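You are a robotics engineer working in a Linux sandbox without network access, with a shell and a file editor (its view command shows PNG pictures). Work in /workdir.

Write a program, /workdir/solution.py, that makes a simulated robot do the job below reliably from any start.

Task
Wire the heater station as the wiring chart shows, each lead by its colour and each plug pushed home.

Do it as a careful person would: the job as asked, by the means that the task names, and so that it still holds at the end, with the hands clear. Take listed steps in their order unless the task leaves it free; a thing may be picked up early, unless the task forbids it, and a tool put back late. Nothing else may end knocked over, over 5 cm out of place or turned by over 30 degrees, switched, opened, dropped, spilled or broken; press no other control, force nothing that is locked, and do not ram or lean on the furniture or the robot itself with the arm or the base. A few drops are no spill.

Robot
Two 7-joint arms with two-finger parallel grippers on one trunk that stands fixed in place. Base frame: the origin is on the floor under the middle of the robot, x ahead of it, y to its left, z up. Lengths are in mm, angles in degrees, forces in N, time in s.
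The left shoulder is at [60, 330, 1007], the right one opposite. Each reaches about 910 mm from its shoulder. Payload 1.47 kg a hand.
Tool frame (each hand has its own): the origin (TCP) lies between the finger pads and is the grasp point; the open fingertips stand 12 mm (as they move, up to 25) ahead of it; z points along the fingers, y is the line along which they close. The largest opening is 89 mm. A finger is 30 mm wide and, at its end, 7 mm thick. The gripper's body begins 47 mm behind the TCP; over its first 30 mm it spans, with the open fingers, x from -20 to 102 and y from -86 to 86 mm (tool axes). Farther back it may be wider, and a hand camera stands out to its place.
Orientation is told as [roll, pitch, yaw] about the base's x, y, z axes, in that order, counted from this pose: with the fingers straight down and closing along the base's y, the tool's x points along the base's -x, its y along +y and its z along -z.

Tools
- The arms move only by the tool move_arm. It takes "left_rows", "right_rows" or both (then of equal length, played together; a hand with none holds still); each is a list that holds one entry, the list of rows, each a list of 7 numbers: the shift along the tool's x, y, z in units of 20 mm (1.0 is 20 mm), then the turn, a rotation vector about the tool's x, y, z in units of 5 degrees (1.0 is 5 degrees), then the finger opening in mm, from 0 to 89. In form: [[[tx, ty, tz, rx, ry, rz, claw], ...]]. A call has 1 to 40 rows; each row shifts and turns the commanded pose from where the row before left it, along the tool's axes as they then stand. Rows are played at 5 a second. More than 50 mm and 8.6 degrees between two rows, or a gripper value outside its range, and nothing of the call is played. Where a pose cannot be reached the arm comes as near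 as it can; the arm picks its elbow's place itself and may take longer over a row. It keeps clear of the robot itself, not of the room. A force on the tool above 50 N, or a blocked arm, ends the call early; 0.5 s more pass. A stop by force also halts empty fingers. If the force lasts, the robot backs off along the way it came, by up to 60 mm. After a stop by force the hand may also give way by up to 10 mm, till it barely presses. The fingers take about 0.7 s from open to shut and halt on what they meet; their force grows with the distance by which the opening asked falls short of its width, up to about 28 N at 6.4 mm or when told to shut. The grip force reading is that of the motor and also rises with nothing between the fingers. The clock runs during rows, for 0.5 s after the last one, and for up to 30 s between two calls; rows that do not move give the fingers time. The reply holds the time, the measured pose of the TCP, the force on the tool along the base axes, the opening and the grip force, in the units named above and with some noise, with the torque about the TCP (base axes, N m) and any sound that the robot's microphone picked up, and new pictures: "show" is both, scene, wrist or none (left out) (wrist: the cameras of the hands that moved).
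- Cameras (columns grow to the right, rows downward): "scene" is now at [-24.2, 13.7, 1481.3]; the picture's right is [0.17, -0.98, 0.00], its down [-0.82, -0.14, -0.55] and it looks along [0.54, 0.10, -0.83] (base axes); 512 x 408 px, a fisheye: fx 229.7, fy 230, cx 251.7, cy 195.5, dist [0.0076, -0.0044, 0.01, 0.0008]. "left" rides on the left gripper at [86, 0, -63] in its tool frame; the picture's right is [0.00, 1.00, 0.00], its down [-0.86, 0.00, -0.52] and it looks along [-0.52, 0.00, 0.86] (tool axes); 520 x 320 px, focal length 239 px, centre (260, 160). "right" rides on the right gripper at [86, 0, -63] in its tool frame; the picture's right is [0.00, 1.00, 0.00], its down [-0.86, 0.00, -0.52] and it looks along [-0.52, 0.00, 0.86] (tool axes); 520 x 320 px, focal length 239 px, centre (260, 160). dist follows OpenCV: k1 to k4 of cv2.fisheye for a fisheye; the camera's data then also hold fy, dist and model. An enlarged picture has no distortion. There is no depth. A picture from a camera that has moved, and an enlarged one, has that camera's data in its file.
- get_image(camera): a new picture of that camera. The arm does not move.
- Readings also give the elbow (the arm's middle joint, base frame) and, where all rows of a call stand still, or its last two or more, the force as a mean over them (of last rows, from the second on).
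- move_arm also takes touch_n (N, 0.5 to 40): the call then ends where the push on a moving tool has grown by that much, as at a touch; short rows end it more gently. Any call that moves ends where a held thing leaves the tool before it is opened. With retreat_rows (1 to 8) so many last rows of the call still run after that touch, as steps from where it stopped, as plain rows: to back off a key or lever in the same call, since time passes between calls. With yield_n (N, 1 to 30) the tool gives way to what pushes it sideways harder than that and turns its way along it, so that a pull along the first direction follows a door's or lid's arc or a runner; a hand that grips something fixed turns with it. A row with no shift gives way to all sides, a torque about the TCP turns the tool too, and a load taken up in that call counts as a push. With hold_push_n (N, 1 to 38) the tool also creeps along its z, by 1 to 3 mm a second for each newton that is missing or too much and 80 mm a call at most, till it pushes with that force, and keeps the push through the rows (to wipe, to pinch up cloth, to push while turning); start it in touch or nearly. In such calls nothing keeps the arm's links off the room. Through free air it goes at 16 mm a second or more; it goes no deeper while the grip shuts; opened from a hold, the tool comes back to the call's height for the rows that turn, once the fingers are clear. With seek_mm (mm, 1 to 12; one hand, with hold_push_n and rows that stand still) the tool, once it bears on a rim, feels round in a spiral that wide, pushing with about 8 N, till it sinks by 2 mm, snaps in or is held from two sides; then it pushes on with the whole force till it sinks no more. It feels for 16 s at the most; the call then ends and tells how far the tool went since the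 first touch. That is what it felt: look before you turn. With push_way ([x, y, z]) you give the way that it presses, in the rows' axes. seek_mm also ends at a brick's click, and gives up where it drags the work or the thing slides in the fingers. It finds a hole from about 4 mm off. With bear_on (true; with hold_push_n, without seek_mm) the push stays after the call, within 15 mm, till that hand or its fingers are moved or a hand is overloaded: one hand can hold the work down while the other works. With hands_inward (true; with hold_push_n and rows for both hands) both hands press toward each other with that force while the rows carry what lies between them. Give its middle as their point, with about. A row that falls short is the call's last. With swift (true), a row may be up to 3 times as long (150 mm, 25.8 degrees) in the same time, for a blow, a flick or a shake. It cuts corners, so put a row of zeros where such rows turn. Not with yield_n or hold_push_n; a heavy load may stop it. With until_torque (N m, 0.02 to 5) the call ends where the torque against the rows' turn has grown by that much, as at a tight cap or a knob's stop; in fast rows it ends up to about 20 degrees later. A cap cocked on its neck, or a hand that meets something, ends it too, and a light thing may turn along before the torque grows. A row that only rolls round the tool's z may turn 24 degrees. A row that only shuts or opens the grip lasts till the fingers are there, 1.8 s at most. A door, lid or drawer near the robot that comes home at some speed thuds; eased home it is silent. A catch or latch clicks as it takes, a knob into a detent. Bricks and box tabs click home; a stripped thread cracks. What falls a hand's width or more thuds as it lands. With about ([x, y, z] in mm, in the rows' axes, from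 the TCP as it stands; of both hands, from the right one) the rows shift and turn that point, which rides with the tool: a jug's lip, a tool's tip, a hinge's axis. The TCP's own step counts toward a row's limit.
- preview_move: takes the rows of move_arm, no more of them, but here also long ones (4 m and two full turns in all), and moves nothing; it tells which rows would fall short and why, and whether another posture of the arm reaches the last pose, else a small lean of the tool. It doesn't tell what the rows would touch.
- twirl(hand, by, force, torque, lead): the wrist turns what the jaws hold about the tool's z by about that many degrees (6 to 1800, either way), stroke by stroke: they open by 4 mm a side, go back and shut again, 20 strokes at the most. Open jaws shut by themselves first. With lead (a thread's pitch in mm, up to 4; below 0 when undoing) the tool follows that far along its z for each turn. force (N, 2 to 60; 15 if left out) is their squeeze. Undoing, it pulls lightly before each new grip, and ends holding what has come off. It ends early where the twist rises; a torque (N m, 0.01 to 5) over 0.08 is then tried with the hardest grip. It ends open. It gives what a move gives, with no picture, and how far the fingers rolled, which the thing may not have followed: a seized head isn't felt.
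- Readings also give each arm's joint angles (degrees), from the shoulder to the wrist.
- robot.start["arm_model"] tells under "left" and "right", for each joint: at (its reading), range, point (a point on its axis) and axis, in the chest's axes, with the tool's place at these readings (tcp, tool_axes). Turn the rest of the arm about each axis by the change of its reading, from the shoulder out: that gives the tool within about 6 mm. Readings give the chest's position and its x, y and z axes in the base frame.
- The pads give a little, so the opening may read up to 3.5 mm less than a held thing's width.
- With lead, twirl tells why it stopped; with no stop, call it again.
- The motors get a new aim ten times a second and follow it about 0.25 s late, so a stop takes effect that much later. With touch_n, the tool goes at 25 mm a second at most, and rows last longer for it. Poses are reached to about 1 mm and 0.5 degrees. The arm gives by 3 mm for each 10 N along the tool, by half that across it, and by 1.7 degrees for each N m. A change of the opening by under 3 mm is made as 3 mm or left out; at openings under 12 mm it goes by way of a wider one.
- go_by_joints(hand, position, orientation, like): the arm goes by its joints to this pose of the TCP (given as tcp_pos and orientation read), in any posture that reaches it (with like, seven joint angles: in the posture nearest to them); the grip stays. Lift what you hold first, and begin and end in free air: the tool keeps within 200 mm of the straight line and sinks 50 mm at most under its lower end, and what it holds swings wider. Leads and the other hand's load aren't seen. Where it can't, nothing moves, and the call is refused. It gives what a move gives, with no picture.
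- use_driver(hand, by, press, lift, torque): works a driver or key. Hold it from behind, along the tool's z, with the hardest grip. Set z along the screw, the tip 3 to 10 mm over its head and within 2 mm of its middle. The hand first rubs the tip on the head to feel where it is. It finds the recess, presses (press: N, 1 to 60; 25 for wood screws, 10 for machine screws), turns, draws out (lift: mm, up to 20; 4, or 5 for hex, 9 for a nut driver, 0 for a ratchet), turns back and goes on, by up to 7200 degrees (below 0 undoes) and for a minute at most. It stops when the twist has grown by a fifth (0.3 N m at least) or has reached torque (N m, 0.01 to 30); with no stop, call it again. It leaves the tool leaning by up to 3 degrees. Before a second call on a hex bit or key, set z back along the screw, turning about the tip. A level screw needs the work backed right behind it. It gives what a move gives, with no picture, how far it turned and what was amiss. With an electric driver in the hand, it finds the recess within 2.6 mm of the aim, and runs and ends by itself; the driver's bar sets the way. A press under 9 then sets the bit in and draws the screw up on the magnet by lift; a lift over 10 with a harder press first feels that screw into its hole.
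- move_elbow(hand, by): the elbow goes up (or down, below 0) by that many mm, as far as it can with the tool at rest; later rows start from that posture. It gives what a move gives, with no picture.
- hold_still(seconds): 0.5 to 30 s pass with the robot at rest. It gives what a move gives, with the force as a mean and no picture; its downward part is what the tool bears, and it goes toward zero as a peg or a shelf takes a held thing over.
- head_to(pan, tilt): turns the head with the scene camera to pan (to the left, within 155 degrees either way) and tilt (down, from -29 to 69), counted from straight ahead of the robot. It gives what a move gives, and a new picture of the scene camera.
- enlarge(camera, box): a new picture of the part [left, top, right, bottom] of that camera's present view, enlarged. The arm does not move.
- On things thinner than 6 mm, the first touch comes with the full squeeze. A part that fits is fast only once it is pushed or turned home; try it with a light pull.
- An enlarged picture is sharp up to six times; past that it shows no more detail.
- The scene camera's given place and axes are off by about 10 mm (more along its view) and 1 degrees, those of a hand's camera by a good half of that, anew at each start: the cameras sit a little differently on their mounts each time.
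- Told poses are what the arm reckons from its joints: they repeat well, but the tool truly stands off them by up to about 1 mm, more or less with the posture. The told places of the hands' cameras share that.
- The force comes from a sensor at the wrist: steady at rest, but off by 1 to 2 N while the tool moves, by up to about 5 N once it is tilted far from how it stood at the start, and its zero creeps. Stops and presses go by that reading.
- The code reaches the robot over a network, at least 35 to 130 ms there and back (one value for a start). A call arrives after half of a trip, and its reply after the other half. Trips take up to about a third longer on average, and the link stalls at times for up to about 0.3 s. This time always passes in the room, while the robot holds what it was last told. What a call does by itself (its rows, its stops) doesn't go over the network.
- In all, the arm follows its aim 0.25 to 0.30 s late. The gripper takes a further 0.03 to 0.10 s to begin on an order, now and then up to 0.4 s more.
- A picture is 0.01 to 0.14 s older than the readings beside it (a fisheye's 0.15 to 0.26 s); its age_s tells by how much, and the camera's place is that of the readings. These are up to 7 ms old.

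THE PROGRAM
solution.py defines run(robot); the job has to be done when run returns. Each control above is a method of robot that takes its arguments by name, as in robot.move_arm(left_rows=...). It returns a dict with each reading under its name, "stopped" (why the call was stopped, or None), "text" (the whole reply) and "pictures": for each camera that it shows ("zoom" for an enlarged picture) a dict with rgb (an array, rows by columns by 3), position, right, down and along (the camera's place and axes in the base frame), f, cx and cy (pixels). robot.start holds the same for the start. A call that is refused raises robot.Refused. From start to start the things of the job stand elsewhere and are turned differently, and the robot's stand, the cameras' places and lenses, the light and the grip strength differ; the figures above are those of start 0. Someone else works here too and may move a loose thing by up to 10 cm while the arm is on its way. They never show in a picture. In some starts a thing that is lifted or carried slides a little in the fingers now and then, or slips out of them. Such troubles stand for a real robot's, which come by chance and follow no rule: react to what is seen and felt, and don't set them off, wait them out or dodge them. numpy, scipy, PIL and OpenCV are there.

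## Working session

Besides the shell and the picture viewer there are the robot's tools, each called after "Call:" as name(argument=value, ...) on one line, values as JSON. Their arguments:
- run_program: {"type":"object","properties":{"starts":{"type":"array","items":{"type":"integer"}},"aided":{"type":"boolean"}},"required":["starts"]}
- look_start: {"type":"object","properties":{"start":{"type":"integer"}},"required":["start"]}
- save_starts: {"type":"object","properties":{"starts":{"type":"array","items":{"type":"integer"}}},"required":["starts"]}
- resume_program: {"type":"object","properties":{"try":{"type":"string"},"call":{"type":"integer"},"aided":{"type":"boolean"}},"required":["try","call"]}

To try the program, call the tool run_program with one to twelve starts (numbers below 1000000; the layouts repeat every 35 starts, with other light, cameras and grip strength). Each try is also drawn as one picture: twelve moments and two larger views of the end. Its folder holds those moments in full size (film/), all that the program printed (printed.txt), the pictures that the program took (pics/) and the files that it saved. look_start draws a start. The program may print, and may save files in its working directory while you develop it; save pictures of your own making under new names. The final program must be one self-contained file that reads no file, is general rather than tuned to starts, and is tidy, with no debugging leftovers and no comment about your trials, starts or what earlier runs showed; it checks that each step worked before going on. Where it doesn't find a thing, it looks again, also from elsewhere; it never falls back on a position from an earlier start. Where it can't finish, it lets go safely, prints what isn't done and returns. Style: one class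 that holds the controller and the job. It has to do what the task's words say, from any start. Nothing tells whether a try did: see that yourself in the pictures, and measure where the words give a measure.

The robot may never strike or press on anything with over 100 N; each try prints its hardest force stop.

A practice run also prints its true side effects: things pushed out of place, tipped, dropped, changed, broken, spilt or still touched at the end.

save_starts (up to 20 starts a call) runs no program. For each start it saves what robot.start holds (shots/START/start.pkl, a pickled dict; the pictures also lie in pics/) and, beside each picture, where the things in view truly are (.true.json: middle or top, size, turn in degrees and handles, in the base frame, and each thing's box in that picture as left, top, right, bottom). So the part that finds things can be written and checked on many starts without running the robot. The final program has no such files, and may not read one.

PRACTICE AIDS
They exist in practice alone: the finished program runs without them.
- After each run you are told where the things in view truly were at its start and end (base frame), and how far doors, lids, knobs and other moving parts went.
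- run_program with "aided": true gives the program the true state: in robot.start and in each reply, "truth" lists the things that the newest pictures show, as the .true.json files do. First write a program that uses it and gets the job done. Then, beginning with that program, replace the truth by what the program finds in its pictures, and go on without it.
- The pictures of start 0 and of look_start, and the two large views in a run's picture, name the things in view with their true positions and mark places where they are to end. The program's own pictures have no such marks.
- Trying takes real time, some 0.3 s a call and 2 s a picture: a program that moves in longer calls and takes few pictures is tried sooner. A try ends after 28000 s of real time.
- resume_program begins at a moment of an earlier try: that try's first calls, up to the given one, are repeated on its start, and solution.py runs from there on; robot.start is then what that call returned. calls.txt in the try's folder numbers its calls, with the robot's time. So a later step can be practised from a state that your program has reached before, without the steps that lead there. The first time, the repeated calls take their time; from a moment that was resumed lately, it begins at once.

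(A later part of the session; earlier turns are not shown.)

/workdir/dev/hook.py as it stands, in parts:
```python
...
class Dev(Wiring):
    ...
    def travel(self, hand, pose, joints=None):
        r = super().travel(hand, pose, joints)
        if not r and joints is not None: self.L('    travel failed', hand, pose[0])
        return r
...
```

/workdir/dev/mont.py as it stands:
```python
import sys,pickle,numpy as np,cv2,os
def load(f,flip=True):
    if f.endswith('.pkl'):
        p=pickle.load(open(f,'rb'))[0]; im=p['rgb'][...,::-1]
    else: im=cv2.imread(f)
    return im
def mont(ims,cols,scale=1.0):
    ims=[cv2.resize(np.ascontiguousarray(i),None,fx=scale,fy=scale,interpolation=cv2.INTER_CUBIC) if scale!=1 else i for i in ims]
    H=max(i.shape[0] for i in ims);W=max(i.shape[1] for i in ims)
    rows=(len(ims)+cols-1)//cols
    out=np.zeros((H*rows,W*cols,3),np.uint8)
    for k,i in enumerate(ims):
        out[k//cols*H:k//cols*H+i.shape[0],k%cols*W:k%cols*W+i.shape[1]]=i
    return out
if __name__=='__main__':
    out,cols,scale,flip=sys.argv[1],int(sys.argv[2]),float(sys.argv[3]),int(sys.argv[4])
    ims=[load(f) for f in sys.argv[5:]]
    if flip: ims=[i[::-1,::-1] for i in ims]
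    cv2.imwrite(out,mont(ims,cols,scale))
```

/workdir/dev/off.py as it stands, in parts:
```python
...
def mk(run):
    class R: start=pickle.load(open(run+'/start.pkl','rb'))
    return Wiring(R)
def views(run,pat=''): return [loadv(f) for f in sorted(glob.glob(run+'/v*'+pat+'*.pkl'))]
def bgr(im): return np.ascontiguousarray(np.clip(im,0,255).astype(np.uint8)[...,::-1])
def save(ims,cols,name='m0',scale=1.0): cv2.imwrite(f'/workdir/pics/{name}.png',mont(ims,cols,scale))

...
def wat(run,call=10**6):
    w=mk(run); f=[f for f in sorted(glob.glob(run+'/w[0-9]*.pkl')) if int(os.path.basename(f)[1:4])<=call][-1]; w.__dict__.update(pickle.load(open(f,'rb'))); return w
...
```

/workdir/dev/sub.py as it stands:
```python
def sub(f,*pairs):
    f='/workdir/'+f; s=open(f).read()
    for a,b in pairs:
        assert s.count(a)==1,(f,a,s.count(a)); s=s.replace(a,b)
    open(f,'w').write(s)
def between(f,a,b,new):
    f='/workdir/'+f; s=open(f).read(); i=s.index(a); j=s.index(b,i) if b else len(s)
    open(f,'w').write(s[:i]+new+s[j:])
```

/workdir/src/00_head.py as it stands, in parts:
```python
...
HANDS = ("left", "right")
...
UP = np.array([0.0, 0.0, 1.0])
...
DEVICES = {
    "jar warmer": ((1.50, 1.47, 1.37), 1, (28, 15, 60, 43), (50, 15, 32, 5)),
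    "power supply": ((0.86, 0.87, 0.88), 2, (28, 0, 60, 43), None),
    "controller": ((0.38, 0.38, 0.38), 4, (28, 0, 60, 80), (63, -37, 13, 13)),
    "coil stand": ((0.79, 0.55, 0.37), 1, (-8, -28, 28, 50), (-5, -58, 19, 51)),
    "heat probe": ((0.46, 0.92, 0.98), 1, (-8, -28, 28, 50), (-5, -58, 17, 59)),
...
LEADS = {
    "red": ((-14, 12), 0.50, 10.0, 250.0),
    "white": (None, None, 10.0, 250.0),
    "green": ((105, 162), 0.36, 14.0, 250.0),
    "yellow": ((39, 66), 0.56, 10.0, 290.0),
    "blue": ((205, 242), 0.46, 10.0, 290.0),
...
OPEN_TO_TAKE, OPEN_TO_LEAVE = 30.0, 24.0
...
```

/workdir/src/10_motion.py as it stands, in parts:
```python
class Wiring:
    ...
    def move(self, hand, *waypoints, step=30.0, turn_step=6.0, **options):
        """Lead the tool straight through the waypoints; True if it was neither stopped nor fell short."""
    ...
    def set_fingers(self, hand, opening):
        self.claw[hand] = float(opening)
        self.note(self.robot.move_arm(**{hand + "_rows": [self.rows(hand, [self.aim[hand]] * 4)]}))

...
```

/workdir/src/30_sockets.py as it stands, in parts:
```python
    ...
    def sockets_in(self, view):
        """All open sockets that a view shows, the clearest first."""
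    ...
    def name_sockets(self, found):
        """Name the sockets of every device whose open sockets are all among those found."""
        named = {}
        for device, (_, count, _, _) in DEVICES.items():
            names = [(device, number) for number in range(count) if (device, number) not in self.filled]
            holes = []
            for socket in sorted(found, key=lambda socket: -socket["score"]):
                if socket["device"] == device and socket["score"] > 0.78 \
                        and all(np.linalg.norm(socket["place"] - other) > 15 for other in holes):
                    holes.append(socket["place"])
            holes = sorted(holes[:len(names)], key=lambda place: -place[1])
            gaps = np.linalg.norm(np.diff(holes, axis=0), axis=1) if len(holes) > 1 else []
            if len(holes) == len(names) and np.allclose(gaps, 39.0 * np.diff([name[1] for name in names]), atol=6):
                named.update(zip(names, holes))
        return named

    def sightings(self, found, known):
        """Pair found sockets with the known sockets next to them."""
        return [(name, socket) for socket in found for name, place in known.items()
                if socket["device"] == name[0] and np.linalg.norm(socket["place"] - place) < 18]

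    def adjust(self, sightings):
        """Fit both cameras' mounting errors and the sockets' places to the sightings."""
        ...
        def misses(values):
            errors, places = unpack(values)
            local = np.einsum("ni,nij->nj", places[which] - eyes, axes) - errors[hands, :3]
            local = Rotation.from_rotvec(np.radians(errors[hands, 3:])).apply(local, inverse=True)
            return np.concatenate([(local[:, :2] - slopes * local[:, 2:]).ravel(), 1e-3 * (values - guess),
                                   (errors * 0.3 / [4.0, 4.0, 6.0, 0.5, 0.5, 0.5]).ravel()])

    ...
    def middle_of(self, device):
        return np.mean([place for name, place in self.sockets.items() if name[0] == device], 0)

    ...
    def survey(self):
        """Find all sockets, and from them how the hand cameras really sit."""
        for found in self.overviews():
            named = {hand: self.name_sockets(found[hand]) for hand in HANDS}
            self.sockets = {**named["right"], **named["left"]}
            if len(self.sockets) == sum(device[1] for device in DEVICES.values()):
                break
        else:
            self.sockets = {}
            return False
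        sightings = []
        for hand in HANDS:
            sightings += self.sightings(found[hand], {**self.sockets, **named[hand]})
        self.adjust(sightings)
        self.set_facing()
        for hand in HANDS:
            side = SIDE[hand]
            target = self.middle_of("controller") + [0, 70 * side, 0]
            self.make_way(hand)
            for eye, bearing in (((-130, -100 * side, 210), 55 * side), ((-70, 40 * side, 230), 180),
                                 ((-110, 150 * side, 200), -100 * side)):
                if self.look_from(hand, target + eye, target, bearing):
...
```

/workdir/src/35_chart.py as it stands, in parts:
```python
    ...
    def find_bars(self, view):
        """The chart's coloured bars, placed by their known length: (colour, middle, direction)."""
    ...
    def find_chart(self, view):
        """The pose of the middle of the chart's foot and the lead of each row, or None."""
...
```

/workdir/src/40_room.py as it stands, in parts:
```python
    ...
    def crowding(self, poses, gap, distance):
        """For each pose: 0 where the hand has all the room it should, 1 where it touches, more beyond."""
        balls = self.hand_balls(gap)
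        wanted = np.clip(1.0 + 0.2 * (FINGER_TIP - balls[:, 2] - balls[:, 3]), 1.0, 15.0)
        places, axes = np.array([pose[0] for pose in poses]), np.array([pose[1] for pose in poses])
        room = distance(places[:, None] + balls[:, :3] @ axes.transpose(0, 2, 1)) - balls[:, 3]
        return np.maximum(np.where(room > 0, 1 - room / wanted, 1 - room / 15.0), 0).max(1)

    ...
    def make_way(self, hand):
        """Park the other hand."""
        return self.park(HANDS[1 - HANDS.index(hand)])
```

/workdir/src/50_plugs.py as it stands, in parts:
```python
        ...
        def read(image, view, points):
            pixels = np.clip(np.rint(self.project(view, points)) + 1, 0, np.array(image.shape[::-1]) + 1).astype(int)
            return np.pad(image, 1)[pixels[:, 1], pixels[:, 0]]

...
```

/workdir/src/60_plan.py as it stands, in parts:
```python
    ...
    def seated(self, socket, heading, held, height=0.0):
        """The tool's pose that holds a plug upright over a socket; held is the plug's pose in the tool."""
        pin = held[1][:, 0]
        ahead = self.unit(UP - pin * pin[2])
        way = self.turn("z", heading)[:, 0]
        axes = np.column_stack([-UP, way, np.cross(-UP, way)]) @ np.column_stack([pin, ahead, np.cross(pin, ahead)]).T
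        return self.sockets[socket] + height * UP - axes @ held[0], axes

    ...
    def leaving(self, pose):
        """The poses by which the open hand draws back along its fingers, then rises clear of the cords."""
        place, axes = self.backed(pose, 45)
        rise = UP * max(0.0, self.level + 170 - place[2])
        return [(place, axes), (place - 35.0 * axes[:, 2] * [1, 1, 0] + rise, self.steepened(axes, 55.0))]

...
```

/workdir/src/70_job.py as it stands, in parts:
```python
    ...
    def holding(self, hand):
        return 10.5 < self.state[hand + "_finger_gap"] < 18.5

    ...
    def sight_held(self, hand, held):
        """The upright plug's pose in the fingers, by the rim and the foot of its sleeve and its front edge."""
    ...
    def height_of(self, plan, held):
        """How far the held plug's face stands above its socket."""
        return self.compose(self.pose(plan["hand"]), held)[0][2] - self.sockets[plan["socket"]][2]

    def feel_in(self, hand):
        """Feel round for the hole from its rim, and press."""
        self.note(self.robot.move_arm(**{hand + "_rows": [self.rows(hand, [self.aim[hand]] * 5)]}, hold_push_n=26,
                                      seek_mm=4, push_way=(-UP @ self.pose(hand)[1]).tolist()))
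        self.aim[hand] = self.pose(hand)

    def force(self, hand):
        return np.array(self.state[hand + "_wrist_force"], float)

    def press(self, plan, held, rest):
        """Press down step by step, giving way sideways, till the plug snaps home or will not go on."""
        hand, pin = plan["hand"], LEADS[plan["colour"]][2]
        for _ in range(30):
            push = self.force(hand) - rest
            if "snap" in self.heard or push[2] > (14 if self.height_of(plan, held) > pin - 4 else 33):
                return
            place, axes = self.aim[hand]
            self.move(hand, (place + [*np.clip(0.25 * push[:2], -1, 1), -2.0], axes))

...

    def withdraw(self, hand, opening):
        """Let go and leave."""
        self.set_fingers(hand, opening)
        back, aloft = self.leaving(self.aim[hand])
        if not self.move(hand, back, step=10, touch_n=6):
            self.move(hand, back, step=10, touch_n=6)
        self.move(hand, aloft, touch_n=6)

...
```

```bash
cd /workdir; grep -v "pre-grasp\|closer\|socket True\|taken p\|found\|survey" runs/019_start15/log.txt | cut -c1-220 | sed -n '12,40p'; echo; cut -c1-400 runs/019_start3/log.txt; ls runs/019_start3 | grep chart
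```

```text
      trace 11.4:-2/3 10.7:-0/4 9.2:2/3 8.2:3/2 8.2:6/1 6.9:6/2 6.4:8/2 6.0:10/1 5.5:12/2 1.6:9/4
[c117 v39 t266 r434]   PUSH True h 1.7 heard: snap F [3.1, 1.4, -0.4]  TRUTH [([577.0, -52.0, 803.0], 0), ([577.0, 21.0, 803.0], 0)]
[c120 v39 t277 r443] === approach white [('power supply', 0), ('jar warmer', 0)] None [482.    0.7 765.8]
[c140 v46 t319 r490] take {'cost': 3.32, 'hand': 'right', 'lean': 18.0, 'roll': -1.67, 'socket': ('power supply', 0), 'heading': 20.0} c[441.6 -65.2 756.8] yaw -90 pitch 1.0 roll 2
[c150 v49 t340 r540]   held 2.50 p[-16.6   0.5  28.2] lean 15.7 skew 0.0 roll 0 gap 13.3  ERR [ 0.3  0.2 -1.2] tilt 2/2
       162 heard: snap
      trace 11.7:-1/1 10.0:-1/1 8.4:1/1 7.8:3/1 6.9:5/2 6.7:7/3 5.4:8/3 5.0:10/3 4.7:12/3 4.6:12/1 0.1:9/1
[c163 v49 t352 r576]   PUSH True h 0.3 heard: snap F [0.5, -0.2, 0.0]  TRUTH [([461.0, 208.0, 762.0], 64), ([577.0, 61.0, 803.0], 1)]
[c166 v49 t363 r586] === approach white [('jar warmer', 0)] ('power supply', 0) [485.4 152.7 765.8]
[c185 v56 t404 r629] take {'cost': 0.33, 'hand': 'left', 'lean': 24.0, 'roll': -2.71, 'socket': ('jar warmer', 0), 'heading': 20.0} c[462.8 206.3 763.3] yaw 162 pitch 27.2 roll -5
[c195 v59 t424 r680]   held 2.84 p[-18.2   0.8  25.7] lean 23.2 skew 0.0 roll 0 gap 12.9  ERR [ 0.3 -0.7  2.1] tilt 1/1
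[c206 v59 t450 r771]   seek ['the left tool went since the first touch: [1.2, 2.1, 0.4]'] 
      trace 12.3:-2/4 11.7:1/2 10.0:1/3 9.5:3/4 8.1:5/3 7.6:7/3 7.2:9/2 6.9:11/3 6.2:13/3 6.6:3/6 6.5:8/5 6.5:10/4 6.2:12/4
[c210 v59 t454 r783]   PUSH False h 6.4  F [1.8, 5.5, 4.3]  TRUTH [([578.0, 154.0, 807.0], 1), ([577.0, 61.0, 803.0], 1)]
[c212 v59 t461 r804]     move stop heldwhite {'step': 1.5, 'touch_n': 9} left 2.4 F [3.8, 3.0, -3.6] stopped in row 14 (left hand): the force on the tool changed by as much as was asked; the 
[c216 v59 t476 r817] === approach white [('jar warmer', 0)] ('power supply', 0) [485.4 152.7 765.8]
[c288 v91 t632 r1023] === approach white [('jar warmer', 0)] ('power supply', 0) [485.4 152.7 765.8]
[c358 v123 t776 r1203] === approach white [('jar warmer', 0)] ('power supply', 0) [485.4 152.7 765.8]
[c428 v155 t925 r1397] === approach white [('jar warmer', 0)] ('power supply', 0) [485.4 152.7 765.8]
[c498 v187 t1073 r1589] === approach green [('controller', 1), ('heat probe', 0)] None [439.8  35.2 765.8]
[c515 v194 t1110 r1656] take {'cost': 3.11, 'hand': 'right', 'lean': 18.0, 'roll': 0.6, 'socket': ('controller', 1), 'heading': 0.0} c[398.8 -65.1 756.6] yaw -90 pitch 0.1 roll -1
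[c525 v197 t1130 r1741]   held 2.54 p[-17.9   0.6  27.9] lean 17.0 skew 0.0 roll 0 gap 12.9  ERR [-0.6 -0.4  1.1] tilt 1/2
       538 heard: snap
      trace 16.5:0/1 14.2:1/1 14.1:5/4 12.0:4/2 10.9:6/3 8.2:4/1 7.8:6/0 7.2:8/2 6.3:11/3 6.0:13/2 5.6:15/3 1.7:10/2
[c539 v197 t1143 r1803]   PUSH True h 2.5 heard: snap F [0.7, -0.4, 0.8]  TRUTH [([495.0, 90.0, 764.0], 60), ([576.0, -90.0, 801.0], 0)]
[c542 v197 t1153 r1819] === approach green [('heat probe', 0)] ('controller', 1) [512.4  22.6 765.8]
[c563 v204 t1201 r1882] take {'cost': 2.4, 'hand': 'right', 'lean': 30.0, 'roll': -89.16, 'socket': ('heat probe', 0), 'heading': -30.0} c[497.9  87.  765.1] yaw 134 pitch 32.2 roll -38
[c573 v207 t1232 r1985]   held 2.37 p[-16.    0.2  29.4] lean 27.8 skew 0.0 roll 0 gap 12.9  ERR [0.7 0.  0.2] tilt 2/2
       586 heard: snap

   TEXT ['right hand out of reach, approached as far as the arm can: row 6 (row 6: the arm is stretched; short by 8.0 mm and 0.0 degrees)']
[c9 v6 t34 r64]     move stop survey {'touch_n': 8} left 272.3 F [-0.2, 0.6, -0.2] SHORT clock: 34.0
left_tcp_pos: [596.1, 204.8, 1078.2]
left_orientation: [-16.9, 1.4, 22.1
   TEXT ['right hand out of reach, approached as far as the arm can: row 1 (row 1: the arm is stretched; short by 25.0 mm and 0.0 degrees)']
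[c11 v6 t36 r66]     move stop survey {'touch_n': 8} left 276.4 F [-0.3, 0.4, 0.2] SHORT clock: 35.8
left_tcp_pos: [596.1, 205.0, 1078.2]
left_orientation: [-16.9, 1.4, 22.1
   TEXT ['right hand out of reach, approached as far as the arm can: row 1 (row 1: the arm is stretched; short by 26.0 mm and 0.0 degrees)']
[c13 v6 t38 r68]     move stop survey {'touch_n': 8} left 278.3 F [-0.1, 0.7, 0.1] SHORT clock: 37.5
left_tcp_pos: [596.1, 205.0, 1078.2]
left_orientation: [-16.9, 1.4, 22.1
   TEXT ['left hand out of reach, approached as far as the arm can: row 7 (row 7: the arm is stretched; short by 18.0 mm and 0.0 degrees)']
[c15 v6 t48 r82]     move stop survey {'touch_n': 8} left 245.1 F [-0.5, 0.1, -0.3] SHORT clock: 47.9
left_tcp_pos: [595.8, 205.0, 1256.8]
left_orientation: [-16.9, 1.5, 22.1
   TEXT ['left hand out of reach, approached as far as the arm can: row 1 (row 1: the arm is stretched; short by 20.0 mm and 0.0 degrees)']
[c17 v6 t50 r85]     move stop survey {'touch_n': 8} left 252.9 F [-0.7, 0.0, -0.3] SHORT clock: 49.8
left_tcp_pos: [598.7, 197.4, 1252.3]
left_orientation: [-16.8, 1.5, 22.1
   TEXT ['left hand out of reach, approached as far as the arm can: row 1 (row 1: the arm is stretched; short by 13.0 mm and 0.0 degrees)']
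[c19 v6 t52 r87]     move stop survey {'touch_n': 8} left 260.5 F [-0.1, 0.3, -0.4] SHORT clock: 52.0
left_tcp_pos: [603.5, 186.7, 1247.9]
left_orientation: [-16.9, 1.4, 22.1
[c20 v6 t53 r90] survey True 1214.1 {'left': array([-264.7,  -10.4,   -2.3,    0. ,   -0. ,    0. ]), 'right': array([  7.7, 182.2,  12. ,  -0. ,  -0. ,   0. ])} {'left': array([ 97., 101., 102.], dtype=float32), 'right': array([101., 100.,  99.], dtype=float32)}
   TEXT ['left hand out of reach, approached as far as the arm can: row 1 (row 1: the arm is stretched; short by 18.0 mm and 0.0 degrees)']
[c21 v6 t55 r92]     move stop chart {'touch_n': 8} left 264.6 F [-0.3, 0.0, -0.3] SHORT clock: 54.9
left_tcp_pos: [606.3, 179.4, 1244.3]
left_orientation: [-16.9, 1.4, 22.1
   TEXT ['left hand out of reach, approached as far as the arm can: row 1 (row 1: the arm is stretched; short by 19.0 mm and 0.0 degrees)']
[c23 v6 t57 r94]     move stop chart {'touch_n': 8} left 270.0 F [-0.4, 0.1, -0.4] SHORT clock: 56.7
left_tcp_pos: [609.7, 172.9, 1239.9]
left_orientation: [-16.9, 1.4, 22.7
   TEXT ['left hand out of reach, approached as far as the arm can: row 1 (row 1: the arm is stretched; short by 23.0 mm and 0.0 degrees)']
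[c25 v6 t58 r96]     move stop chart {'touch_n': 8} left 271.6 F [-0.7, 0.4, -0.6] SHORT clock: 58.4
left_tcp_pos: [610.6, 168.5, 1238.4]
left_orientation: [-16.8, 1.5, 22.6
   TEXT ['right hand out of reach, approached as far as the arm can: row 1 (row 1: the arm is stretched; short by 27.0 mm and 0.0 degrees)']
[c27 v6 t61 r98]     move stop chart {'touch_n': 8} left 279.6 F [0.0, 0.4, 0.2] SHORT clock: 60.6
left_tcp_pos: [610.7, 169.0, 1238.3]
left_orientation: [-16.8, 1.5, 22.6
   TEXT ['right hand out of reach, approached as far as the arm can: row 1 (row 1: the arm is stretched; short by 25.0 mm and 0.0 degrees)']
[c29 v6 t62 r100]     move stop chart {'touch_n': 8} left 282.9 F [-0.3, 0.4, 0.2] SHORT clock: 62.3
left_tcp_pos: [610.8, 169.0, 1238.0]
left_orientation: [-16.9, 1.5, 22.7
   TEXT ['right hand out of reach, approached as far as the arm can: row 1 (row 1: the arm is stretched; short by 22.0 mm and 0.0 degrees)']
[c31 v6 t64 r102]     move stop chart {'touch_n': 8} left 284.2 F [-0.1, 0.6, -0.3] SHORT clock: 64.0
left_tcp_pos: [610.8, 168.8, 1238.0]
left_orientation: [-16.9, 1.4, 22.6
   TEXT ['left hand out of reach, approached as far as the arm can: row 1 (row 1: the arm is stretched; short by 23.0 mm and 0.0 degrees)']
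[c33 v6 t66 r104]     move stop chart {'touch_n': 8} left 274.2 F [-0.1, 0.0, -0.3] SHORT clock: 65.9
left_tcp_pos: [612.2, 164.8, 1236.6]
left_orientation: [-16.9, 1.5, 22.6
   TEXT ['left hand out of reach, approached as far as the arm can: row 1 (row 1: the arm is stretched; short by 24.0 mm and 0.0 degrees)']
[c35 v6 t68 r106]     move stop chart {'touch_n': 8} left 276.9 F [-0.3, 0.1, -0.2] SHORT clock: 67.6
left_tcp_pos: [613.6, 161.0, 1234.6]
left_orientation: [-16.9, 1.5, 22.6
   TEXT ['left hand out of reach, approached as far as the arm can: row 1 (row 1: the arm is stretched; short by 25.0 mm and 0.0 degrees)']
[c37 v6 t69 r108]     move stop chart {'touch_n': 8} left 279.3 F [-0.2, 0.0, -0.2] SHORT clock: 69.3
left_tcp_pos: [614.4, 158.2, 1232.3]
left_orientation: [-16.8, 1.6, 22.6
   TEXT ['right hand out of reach, approached as far as the arm can: row 1 (row 1: the arm is stretched; short by 23.0 mm and 0.0 degrees)']
[c39 v6 t71 r110]     move stop chart {'touch_n': 8} left 285.7 F [-0.3, 0.7, 0.4] SHORT clock: 71.2
left_tcp_pos: [614.4, 158.3, 1232.3]
left_orientation: [-16.9, 1.4, 22.6
   TEXT ['right hand out of reach, approached as far as the arm can: row 1 (row 1: the arm is stretched; short by 22.0 mm and 0.0 degrees)']
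[c41 v6 t73 r112]     move stop chart {'touch_n': 8} left 288.5 F [-0.2, 0.6, 0.2] SHORT clock: 73.1
left_tcp_pos: [614.3, 158.3, 1232.4]
left_orientation: [-16.9, 1.4, 22.6
   TEXT ['right hand out of reach, approached as far as the arm can: row 1 (row 1: the arm is stretched; short by 23.0 mm and 0.0 degrees)']
[c43 v6 t75 r114]     move stop chart {'touch_n': 8} left 289.9 F [-0.1, 0.3, 0.1] SHORT clock: 74.8
left_tcp_pos: [614.3, 158.3, 1232.4]
left_orientation: [-16.9, 1.4, 22.6
   TEXT ['left hand out of reach, approached as far as the arm can: row 1 (row 1: the arm is stretched; short by 20.0 mm and 0.0 degrees)']
[c45 v6 t77 r117]     move stop chart {'touch_n': 8} left 285.7 F [-0.2, -0.1, 0.0] SHORT clock: 76.9
left_tcp_pos: [617.3, 150.1, 1229.1]
left_orientation: [-16.9, 1.4, 22.6
   TEXT ['left hand out of reach, approached as far as the arm can: row 1 (row 1: the arm is stretched; short by 21.0 mm and 0.0 degrees)']
[c47 v6 t79 r120]     move stop chart {'touch_n': 8} left 290.8 F [-0.5, -0.2, -0.4] SHORT clock: 78.8
left_tcp_pos: [620.1, 142.7, 1225.3]
left_orientation: [-17.0, 1.4, 22.7
   TEXT ['left hand out of reach, approached as far as the arm can: row 1 (row 1: the arm is stretched; short by 20.0 mm and 0.0 degrees)']
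[c49 v6 t81 r122]     move stop chart {'touch_n': 8} left 293.5 F [-0.4, 0.0, -0.2] SHORT clock: 80.6
left_tcp_pos: [622.6, 136.7, 1223.6]
left_orientation: [-17.2, 1.1, 22.7
   TEXT ['right hand out of reach, approached as far as the arm can: row 1 (row 1: the arm is stretched; short by 23.0 mm and 0.0 degrees)']
[c51 v6 t83 r124]     move stop chart {'touch_n': 8} left 292.3 F [-0.4, 0.6, 0.4] SHORT clock: 82.6
left_tcp_pos: [622.6, 136.9, 1223.4]
left_orientation: [-17.1, 1.2, 22.8
   TEXT ['right hand out of reach, approached as far as the arm can: row 1 (row 1: the arm is stretched; short by 24.0 mm and 0.0 degrees)']
[c53 v6 t84 r127]     move stop chart {'touch_n': 8} left 293.6 F [-0.4, 0.5, 0.3] SHORT clock: 84.3
left_tcp_pos: [622.6, 136.9, 1223.4]
left_orientation: [-17.1, 1.2, 22.8
   TEXT ['right hand out of reach, approached as far as the arm can: row 1 (row 1: the arm is stretched; short by 23.0 mm and 0.0 degrees)']
[c55 v6 t86 r129]     move stop chart {'touch_n': 8} left 294.9 F [-0.3, 0.5, 0.2] SHORT clock: 86.0
left_tcp_pos: [622.6, 136.9, 1223.4]
left_orientation: [-17.1, 1.2, 22.8
   TEXT ['left hand out of reach, approached as far as the arm can: row 1 (row 1: the arm is stretched; short by 22.0 mm and 0.0 degrees)']
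[c57 v6 t88 r131]     move stop chart {'touch_n': 8} left 295.9 F [-0.4, 0.1, 0.1] SHORT clock: 88.2
left_tcp_pos: [623.9, 132.9, 1221.3]
left_orientation: [-17.2, 1.2, 22.8
   TEXT ['left hand out of reach, approached as far as the arm can: row 1 (row 1: the arm is stretched; short by 23.0 mm and 0.0 degrees)']
[c59 v6 t90 r134]     move stop chart {'touch_n': 8} left 297.5 F [-0.6, 0.2, -0.3] SHORT clock: 89.9
left_tcp_pos: [623.9, 130.5, 1219.5]
left_orientation: [-17.2, 1.2, 22.8
   TEXT ['left hand out of reach, approached as far as the arm can: row 1 (row 1: the arm is stretched; short by 22.0 mm and 0.0 degrees)']
[c61 v6 t92 r136]     move stop chart {'touch_n': 8} left 300.7 F [-0.2, 0.4, -0.3] SHORT clock: 91.7
left_tcp_pos: [625.3, 126.8, 1217.4]
left_orientation: [-17.1, 1.2, 23.3
   TEXT ['right hand out of reach, approached as far as the arm can: row 1 (row 1: the arm is stretched; short by 22.0 mm and 0.0 degrees)']
[c63 v6 t94 r139]     move stop chart {'touch_n': 8} left 298.1 F [0.0, 0.6, 0.4] SHORT clock: 93.9
left_tcp_pos: [625.3, 126.7, 1218.1]
left_orientation: [-17.2, 1.1, 23.3
   TEXT ['right hand out of reach, approached as far as the arm can: row 1 (row 1: the arm is stretched; short by 24.0 mm and 0.0 degrees)']
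[c65 v6 t96 r142]     move stop chart {'touch_n': 8} left 299.7 F [-0.2, 0.6, 0.0] SHORT clock: 95.7
left_tcp_pos: [625.4, 126.8, 1218.0]
left_orientation: [-17.2, 1.1, 23.3
   TEXT ['right hand out of reach, approached as far as the arm can: row 1 (row 1: the arm is stretched; short by 25.0 mm and 0.0 degrees)']
[c67 v6 t97 r144]     move stop chart {'touch_n': 8} left 301.4 F [-0.3, 0.4, 0.0] SHORT clock: 97.4
left_tcp_pos: [625.3, 126.8, 1218.0]
left_orientation: [-17.2, 1.1, 23.3
[c68 v6 t98 r145] chart {}
   TEXT ['left hand out of reach, approached as far as the arm can: row 1 (row 1: the arm is stretched; short by 24.0 mm and 0.0 degrees)']
[c69 v6 t100 r147]     move stop chart {'touch_n': 8} left 301.2 F [0.0, 0.0, -0.3] SHORT clock: 99.6
left_tcp_pos: [626.6, 124.4, 1217.3]
left_orientation: [-17.2, 1.1, 23.3
   TEXT ['left hand out of reach, approached as far as the arm can: row 1 (row 1: the arm is stretched; short by 19.0 mm and 0.0 degrees)']
[c71 v6 t102 r149]     move stop chart {'touch_n': 8} left 307.1 F [0.0, -0.4, -0.3] SHORT clock: 101.8
left_tcp_pos: [628.9, 117.3, 1214.1]
left_orientation: [-17.2, 0.8, 23.
   TEXT ['left hand out of reach, approached as far as the arm can: row 1 (row 1: the arm is stretched; short by 25.0 mm and 0.0 degrees)']
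[c73 v6 t104 r152]     move stop chart {'touch_n': 8} left 308.9 F [-0.1, 0.0, -0.1] SHORT clock: 103.6
left_tcp_pos: [630.2, 114.2, 1211.7]
left_orientation: [-17.2, 0.8, 23.
   TEXT ['right hand out of reach, approached as far as the arm can: row 1 (row 1: the arm is stretched; short by 24.0 mm and 0.0 degrees)']
[c75 v6 t105 r153]     move stop chart {'touch_n': 8} left 303.3 F [-0.3, 0.8, 0.1] SHORT clock: 105.2
left_tcp_pos: [630.2, 114.2, 1211.9]
left_orientation: [-17.2, 0.8, 23.
   TEXT ['right hand out of reach, approached as far as the arm can: row 1 (row 1: the arm is stretched; short by 24.0 mm and 0.0 degrees)']
[c77 v6 t107 r155]     move stop chart {'touch_n': 8} left 306.1 F [-0.4, 0.5, -0.1] SHORT clock: 107.0
left_tcp_pos: [630.2, 114.1, 1211.9]
left_orientation: [-17.2, 0.8, 23.
   TEXT ['right hand out of reach, approached as far as the arm can: row 1 (row 1: the arm is stretched; short by 23.0 mm and 0.0 degrees)']
[c79 v6 t109 r158]     move stop chart {'touch_n': 8} left 308.6 F [-0.3, 0.6, -0.1] SHORT clock: 108.7
left_tcp_pos: [630.1, 114.1, 1211.9]
left_orientation: [-17.2, 0.8, 23.
[c80 v6 t110 r159] END
```

```bash
cd /workdir; cat > /tmp/a.py <<'E'
exec(open('/workdir/dev/off.py').read())
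run='runs/019_start3'; w=wat(run)
ims=[]
for v in views(run,'chart'):
    print([(b[0][0],b[1]) for b in w.find_bars(v)], w.find_chart(v) is not None)
    ims.append(cv2.resize(bgr(v['rgb']),(390,240),interpolation=cv2.INTER_AREA))
print(w.middle_of('controller'),w.tint)
save(ims[:4],4)
E
python3 /tmp/a.py
```

```text
[ 598.8  -47.6 1214.1] {'left': array([1., 1., 1.], dtype=float32), 'right': array([1., 1., 1.], dtype=float32)}Traceback (most recent call last):
  File "/tmp/a.py", line 8, in <module>
    save(ims[:4],4)
    ~~~~^^^^^^^^^^^
  File "<string>", line 13, in save
  File "/workdir/dev/mont.py", line 9, in mont
    H=max(i.shape[0] for i in ims);W=max(i.shape[1] for i in ims)
ValueError: max() iterable argument is empty
```

View /workdir/pics/m0.png

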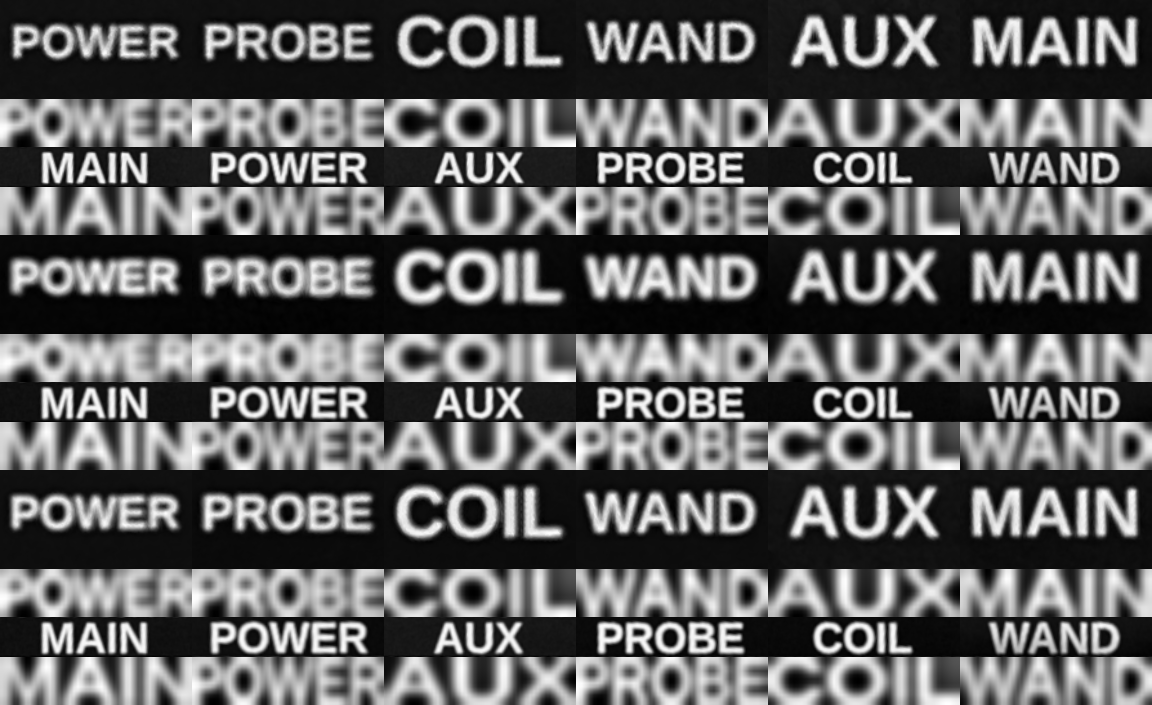

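```bash
cd /workdir; cat > /tmp/a.py <<'E'
exec(open('/workdir/dev/off.py').read())
run='runs/019_start3'; w=mk(run)
found={h:[] for h in HANDS}
for v in views(run,'survey'): found[v['hand']]+=w.sockets_in(v)
named={h:w.name_sockets(found[h]) for h in HANDS}
for h in HANDS: print(h,[(s['device'][:4],s['place'][:2].round().tolist(),round(float(s['score']),2)) for s in found[h]])
w.sockets={**named['right'],**named['left']}
S=[]
for h in HANDS: S+=w.sightings(found[h],{**w.sockets,**named[h]})
print(len(S)); w.adjust(S); print(w.level,w.mount_error)
E
python3 /tmp/a.py; grep -c "pop" runs/019*/log.txt; grep -h "PUSH\|  held" runs/019*/log.txt | grep -o "ERR \[[^]]*\]\|PUSH [A-Za-z]* h [-0-9.]*" | paste - - | awk '{printf "%s; ", $0}' | sed 's/ERR //g; s/PUSH True//g' | cut -c1-2000
```

```text
left [('powe', [657.0, 64.0], 0.97), ('cont', [657.0, -121.0], 0.91), ('cont', [657.0, -84.0], 0.91), ('cont', [657.0, -9.0], 0.9), ('cont', [657.0, -46.0], 0.9), ('heat', [739.0, -200.0], 0.85), ('jar ', [657.0, 194.0], 0.99), ('powe', [657.0, 64.0], 0.98), ('powe', [657.0, 104.0], 0.96), ('cont', [657.0, -8.0], 0.91), ('jar ', [927.0, -2.0], 0.85), ('jar ', [912.0, 2.0], 0.76), ('jar ', [657.0, 194.0], 0.98)]
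right [('powe', [663.0, 56.0], 0.97), ('cont', [663.0, -16.0], 0.93), ('jar ', [932.0, 95.0], 0.81), ('jar ', [916.0, 88.0], 0.71), ('jar ', [930.0, 145.0], 0.71), ('coil', [659.0, -208.0], 0.95), ('cont', [663.0, -53.0], 0.92), ('cont', [663.0, -16.0], 0.91), ('heat', [745.0, -208.0], 0.91), ('cont', [663.0, -91.0], 0.9), ('cont', [663.0, -128.0], 0.89), ('wand', [663.0, -335.0], 0.9), ('coil', [659.0, -208.0], 0.87), ('heat', [745.0, -208.0], 0.86)]
24
1214.111599977929 {'left': array([-264.7,  -10.4,   -2.3,    0. ,   -0. ,    0. ]), 'right': array([  7.7, 182.2,  12. ,  -0. ,  -0. ,   0. ])}
runs/019_start15/log.txt:0
runs/019_start21/log.txt:0
runs/019_start3/log.txt:0
runs/019_start30/log.txt:0
runs/019_start5/log.txt:0
runs/019_start8/log.txt:0
[ 0.5 -0.6 -0.2]	 h 0.5; [-0.1 -1.7  0.9]	 h 1.7; [ 0.3  0.2 -1.2]	 h 0.3; [ 0.3 -0.7  2.1]	PUSH False h 6.4; [-0.6 -0.4  1.1]	 h 2.5; [0.7 0.  0.2]	 h 0.9; [ 0.6 -0.3  0. ]	 h 1.0; [ 1.1  0.1 -1.1]	 h -0.6; [ 0.8  0.1 -1.4]	 h 0.1; [ 0.6 -0.1 -1.7]	 h 0.3; [-0.9 -0.6 -2. ]	 h -0.5; [-0.6  0.3 -1. ]	 h -0.2; [-0.2 -0.7 -1.2]	 h -0.2; [-1.8 -0.4 -0.3]	 h -0.1; [-1.2  0.2 -1.9]	 h -0.8; [-1.   0.4 -0.4]	 h -2.3; [0.7 0.2 0.3]	 h 0.4; [ 0.3  0.4 -0.5]	 h -0.1; [ 0.7 -0.2 -0.2]	 h 0.8; [ 0.  -0.3 -0.9]	 h -0.3; [-0.4  0.2 -1.3]	 h -0.3; [-0.6  0.  -1.3]	 h -0.8; [-0.5  0.6 -1. ]	 h 0.5; [ 0.3 -0.3 -2.5]	 h -1.5; [-1.2  0.6 -1.1]	 h -0.1; [-0.9 -0.1 -0.7]	 h -0.1; [-1.3 -0.2 -1.1]	 h -0.2; [-0.8 -0.2 -1.5]	 h -1.0; [-1.2 -0.5  0.1]	 h 0.4; [-1.1 -0.7 -1.6]	 h -0.3; [ 0.2 -0.6 -0.9]	 h 2.1; [ 0.4  0.3 -2.1]	 h -0.2; [-0.6  0.6 -0.4]	 h 1.8; [ 0.1 -0.4 -0.1]	 h 1.9; [-0.3 -1.1  0.4]	 h 2.2; [-0.6 -1.6 -1.2]	 h 0.4; [-0.3 -1.1 -1.3]	 h 0.9; [ 0.3 -1.3 -2.3]	 h 1.0; [ 0.3 -0.6 -0.7]	 h 1.2; [ 0.  -1.5 -2. ]	 h 0.5; [-0.7  0.6  0.5]	 h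 2.0; [-1.5  1.7  0.2]	 h 1.7; [-1.8  1.2  1.2]	 h 2.6; [-1.5  2.  -0.4]	 h 1.1; [-1.   0.2  0.7]	 h 1.8; [-0.   0.5 -1.2]	 h -0.1; [-0.6  0.2 -1.2]	 h 0.4; [-0.6  1.4 -2.1]	 h 0.5; [-0.5  0.6 -0.7]	 h 1.4; [-0.2  0.7 -2.1]	 h 0.0; 
```

```bash
cd /workdir; python3 - <<'E'
import sys; sys.path.insert(0,'/workdir/dev')
from sub import *
sub('src/30_sockets.py',
('''        """Name the sockets of every device whose open sockets are all among those found."""
        named = {}
''','''        """Name the sockets of every device whose open sockets are all among those found.

        Round spots far behind the row of sockets are letters on the chart."""
        named, found = {}, sorted(found, key=lambda socket: -socket["score"])
        row = [*self.sockets.values()] or [socket["place"] for socket in found[:7]]
        found = [socket for socket in found if socket["place"][0] < np.median(row, 0)[0] + 135]
'''),
('''            for socket in sorted(found, key=lambda socket: -socket["score"]):
                if socket["device"] == device''','''            for socket in found:
                if socket["device"] == device'''),
('''            return np.concatenate([(local[:, :2] - slopes * local[:, 2:]).ravel(), 1e-3 * (values - guess),
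''','''            return np.concatenate([300.0 * (local[:, :2] / local[:, 2:] - slopes).ravel(), 0.01 * (values - guess),
'''),
('''            self.sockets = {**named["right"], **named["left"]}
            if len(self.sockets) == sum(device[1] for device in DEVICES.values()):
                break
        else:
            self.sockets = {}
            return False
        sightings = []
        for hand in HANDS:
            sightings += self.sightings(found[hand], {**self.sockets, **named[hand]})
''','''            if len({*named["right"], *named["left"]}) == sum(device[1] for device in DEVICES.values()):
                break
        else:
            return False
        self.sockets, sightings = {**named["right"], **named["left"]}, []
        for hand in HANDS:
            own = {name: place for name, place in named[hand].items() if np.linalg.norm(place - self.sockets[name]) < 40}
            sightings += self.sightings(found[hand], {**self.sockets, **own})
'''))
between('src/70_job.py','    def press(self','    def withdraw','''    def press(self, plan):
        """Press down step by step, giving way sideways; True once the plug snaps home or bears a firm push."""
        hand, pin = plan["hand"], LEADS[plan["colour"]][2]
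        for _ in range(30):
            push, on_rim = self.force(hand) - plan["rest"], self.height_of(plan) > pin - 2
            if "snap" in self.heard or push[2] > (21 if on_rim else 33):
                return "snap" in self.heard or not on_rim
            if not self.holding(hand):
                break
            place, axes = self.aim[hand]
            self.move(hand, (place + [*np.clip(0.25 * push[:2], -1, 1), -2.0], axes))
        return False

    def push_home(self, plan):
        """Push the held plug straight into its socket; True once it has latched."""
        hand, pin, offset = plan["hand"], LEADS[plan["colour"]][2], np.zeros(3)

        def at(height):
            place, axes = self.seated(plan["socket"], plan["heading"], plan["held"], height)
            return place + offset, axes

        if not self.move(hand, at(pin + 22), at(pin + 12), step=5, touch_n=6):
            return False
        plan["held"] = self.sight_held(hand, plan["held"])[0]
        if self.crowding([at(1.0)], 14.0, self.to_solids)[0] > 1 or not self.move(hand, at(pin + 6), step=3, touch_n=5):
            return False
        offset = np.clip(self.aim[hand][0] - self.pose(hand)[0], -2, 2)
        self.heard = ""
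        self.move(hand, at(pin + 4))
        plan["rest"] = self.force(hand)
        self.press(plan)
        if "snap" not in self.heard and self.holding(hand):
            self.feel_in(hand)
            self.press(plan)
        self.move(hand, self.pose(hand))
        return "snap" in self.heard or self.holding(hand) and self.is_fast(plan)

    def is_fast(self, plan):
        """Try the held plug with a light pull: one that is fast is eased back, a loose one stays lifted."""
        hand = plan["hand"]
        place, axes = self.pose(hand)
        for height in range(2, 19, 2):
            self.move(hand, (place + height * UP, axes))
            if self.force(hand)[2] < plan["rest"][2] - 3:
                self.move(hand, (place, axes), step=1.5, touch_n=12)
                return True
        return False

    def press_again(self, plan):
        """Grip a plug that stands in its socket and press it; True if it was there and is home."""
        hand = plan["hand"]
        pose = self.seated(plan["socket"], plan["heading"], plan["held"], 4.0)
        back, aloft = self.leaving(pose)
        self.make_way(hand)
        self.set_fingers(hand, OPEN_TO_LEAVE)
        if not self.travel(hand, aloft):
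            return False
        home, self.heard = self.move(hand, back, pose, step=10, touch_n=5), ""
        if home:
            plan["rest"] = self.force(hand)
            self.set_fingers(hand, 0)
            home = self.holding(hand) and self.press(plan)
            self.move(hand, self.pose(hand))
        self.withdraw(hand, OPEN_TO_LEAVE)
        return home

''')
E
grep -n "held" src/70_job.py | sed -n 1,40p | cut -c1-140
```

```text
92:        held = self.compose(self.invert(self.pose(hand)), plug)
94:        pin = self.unit(held[1][:, 0] * [1, 0, 1])
96:        return (held[0] * [1, 0, 1], square) if self.holding(hand) else None
98:    def sight_socket(self, plan, held):
99:        """Find the socket afresh with the camera that also sees the held plug."""
102:            pose = self.sight_pose(plan, held, (back, aside, height))
112:    def sight_held(self, hand, held):
114:        tool, middle = self.pose(hand), held[0] + held[1] @ PLUG_MIDDLE
128:            axes = self.turn("y", trials[:, 2:]) @ held[1]
138:        return ((places[index], axes[index]) if scores[index] > 1.5 else held), scores[index]
140:    def height_of(self, plan, held):
141:        """How far the held plug's face stands above its socket."""
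142:        return self.compose(self.pose(plan["hand"]), held)[0][2] - self.sockets[plan["socket"]][2]
167:        """Push the held plug straight into its socket; True once it has latched."""
171:            place, axes = self.seated(plan["socket"], plan["heading"], plan["held"], height)
176:        plan["held"] = self.sight_held(hand, plan["held"])[0]
191:        """Try the held plug with a light pull: one that is fast is eased back, a loose one stays lifted."""
204:        pose = self.seated(plan["socket"], plan["heading"], plan["held"], 4.0)
228:        """Take the held plug back along the way that it came, unless it is stuck where it is."""
241:        held = self.take(plan)
243:        carry = held and self.best_carry(plan, held, start)
247:                self.sockets_moved = not self.sight_socket(plan, held)
248:                if not self.sockets_moved and self.holding(hand) and self.push_home(plan, held):
300:        """Let go of whatever is held and take both hands away."""
```

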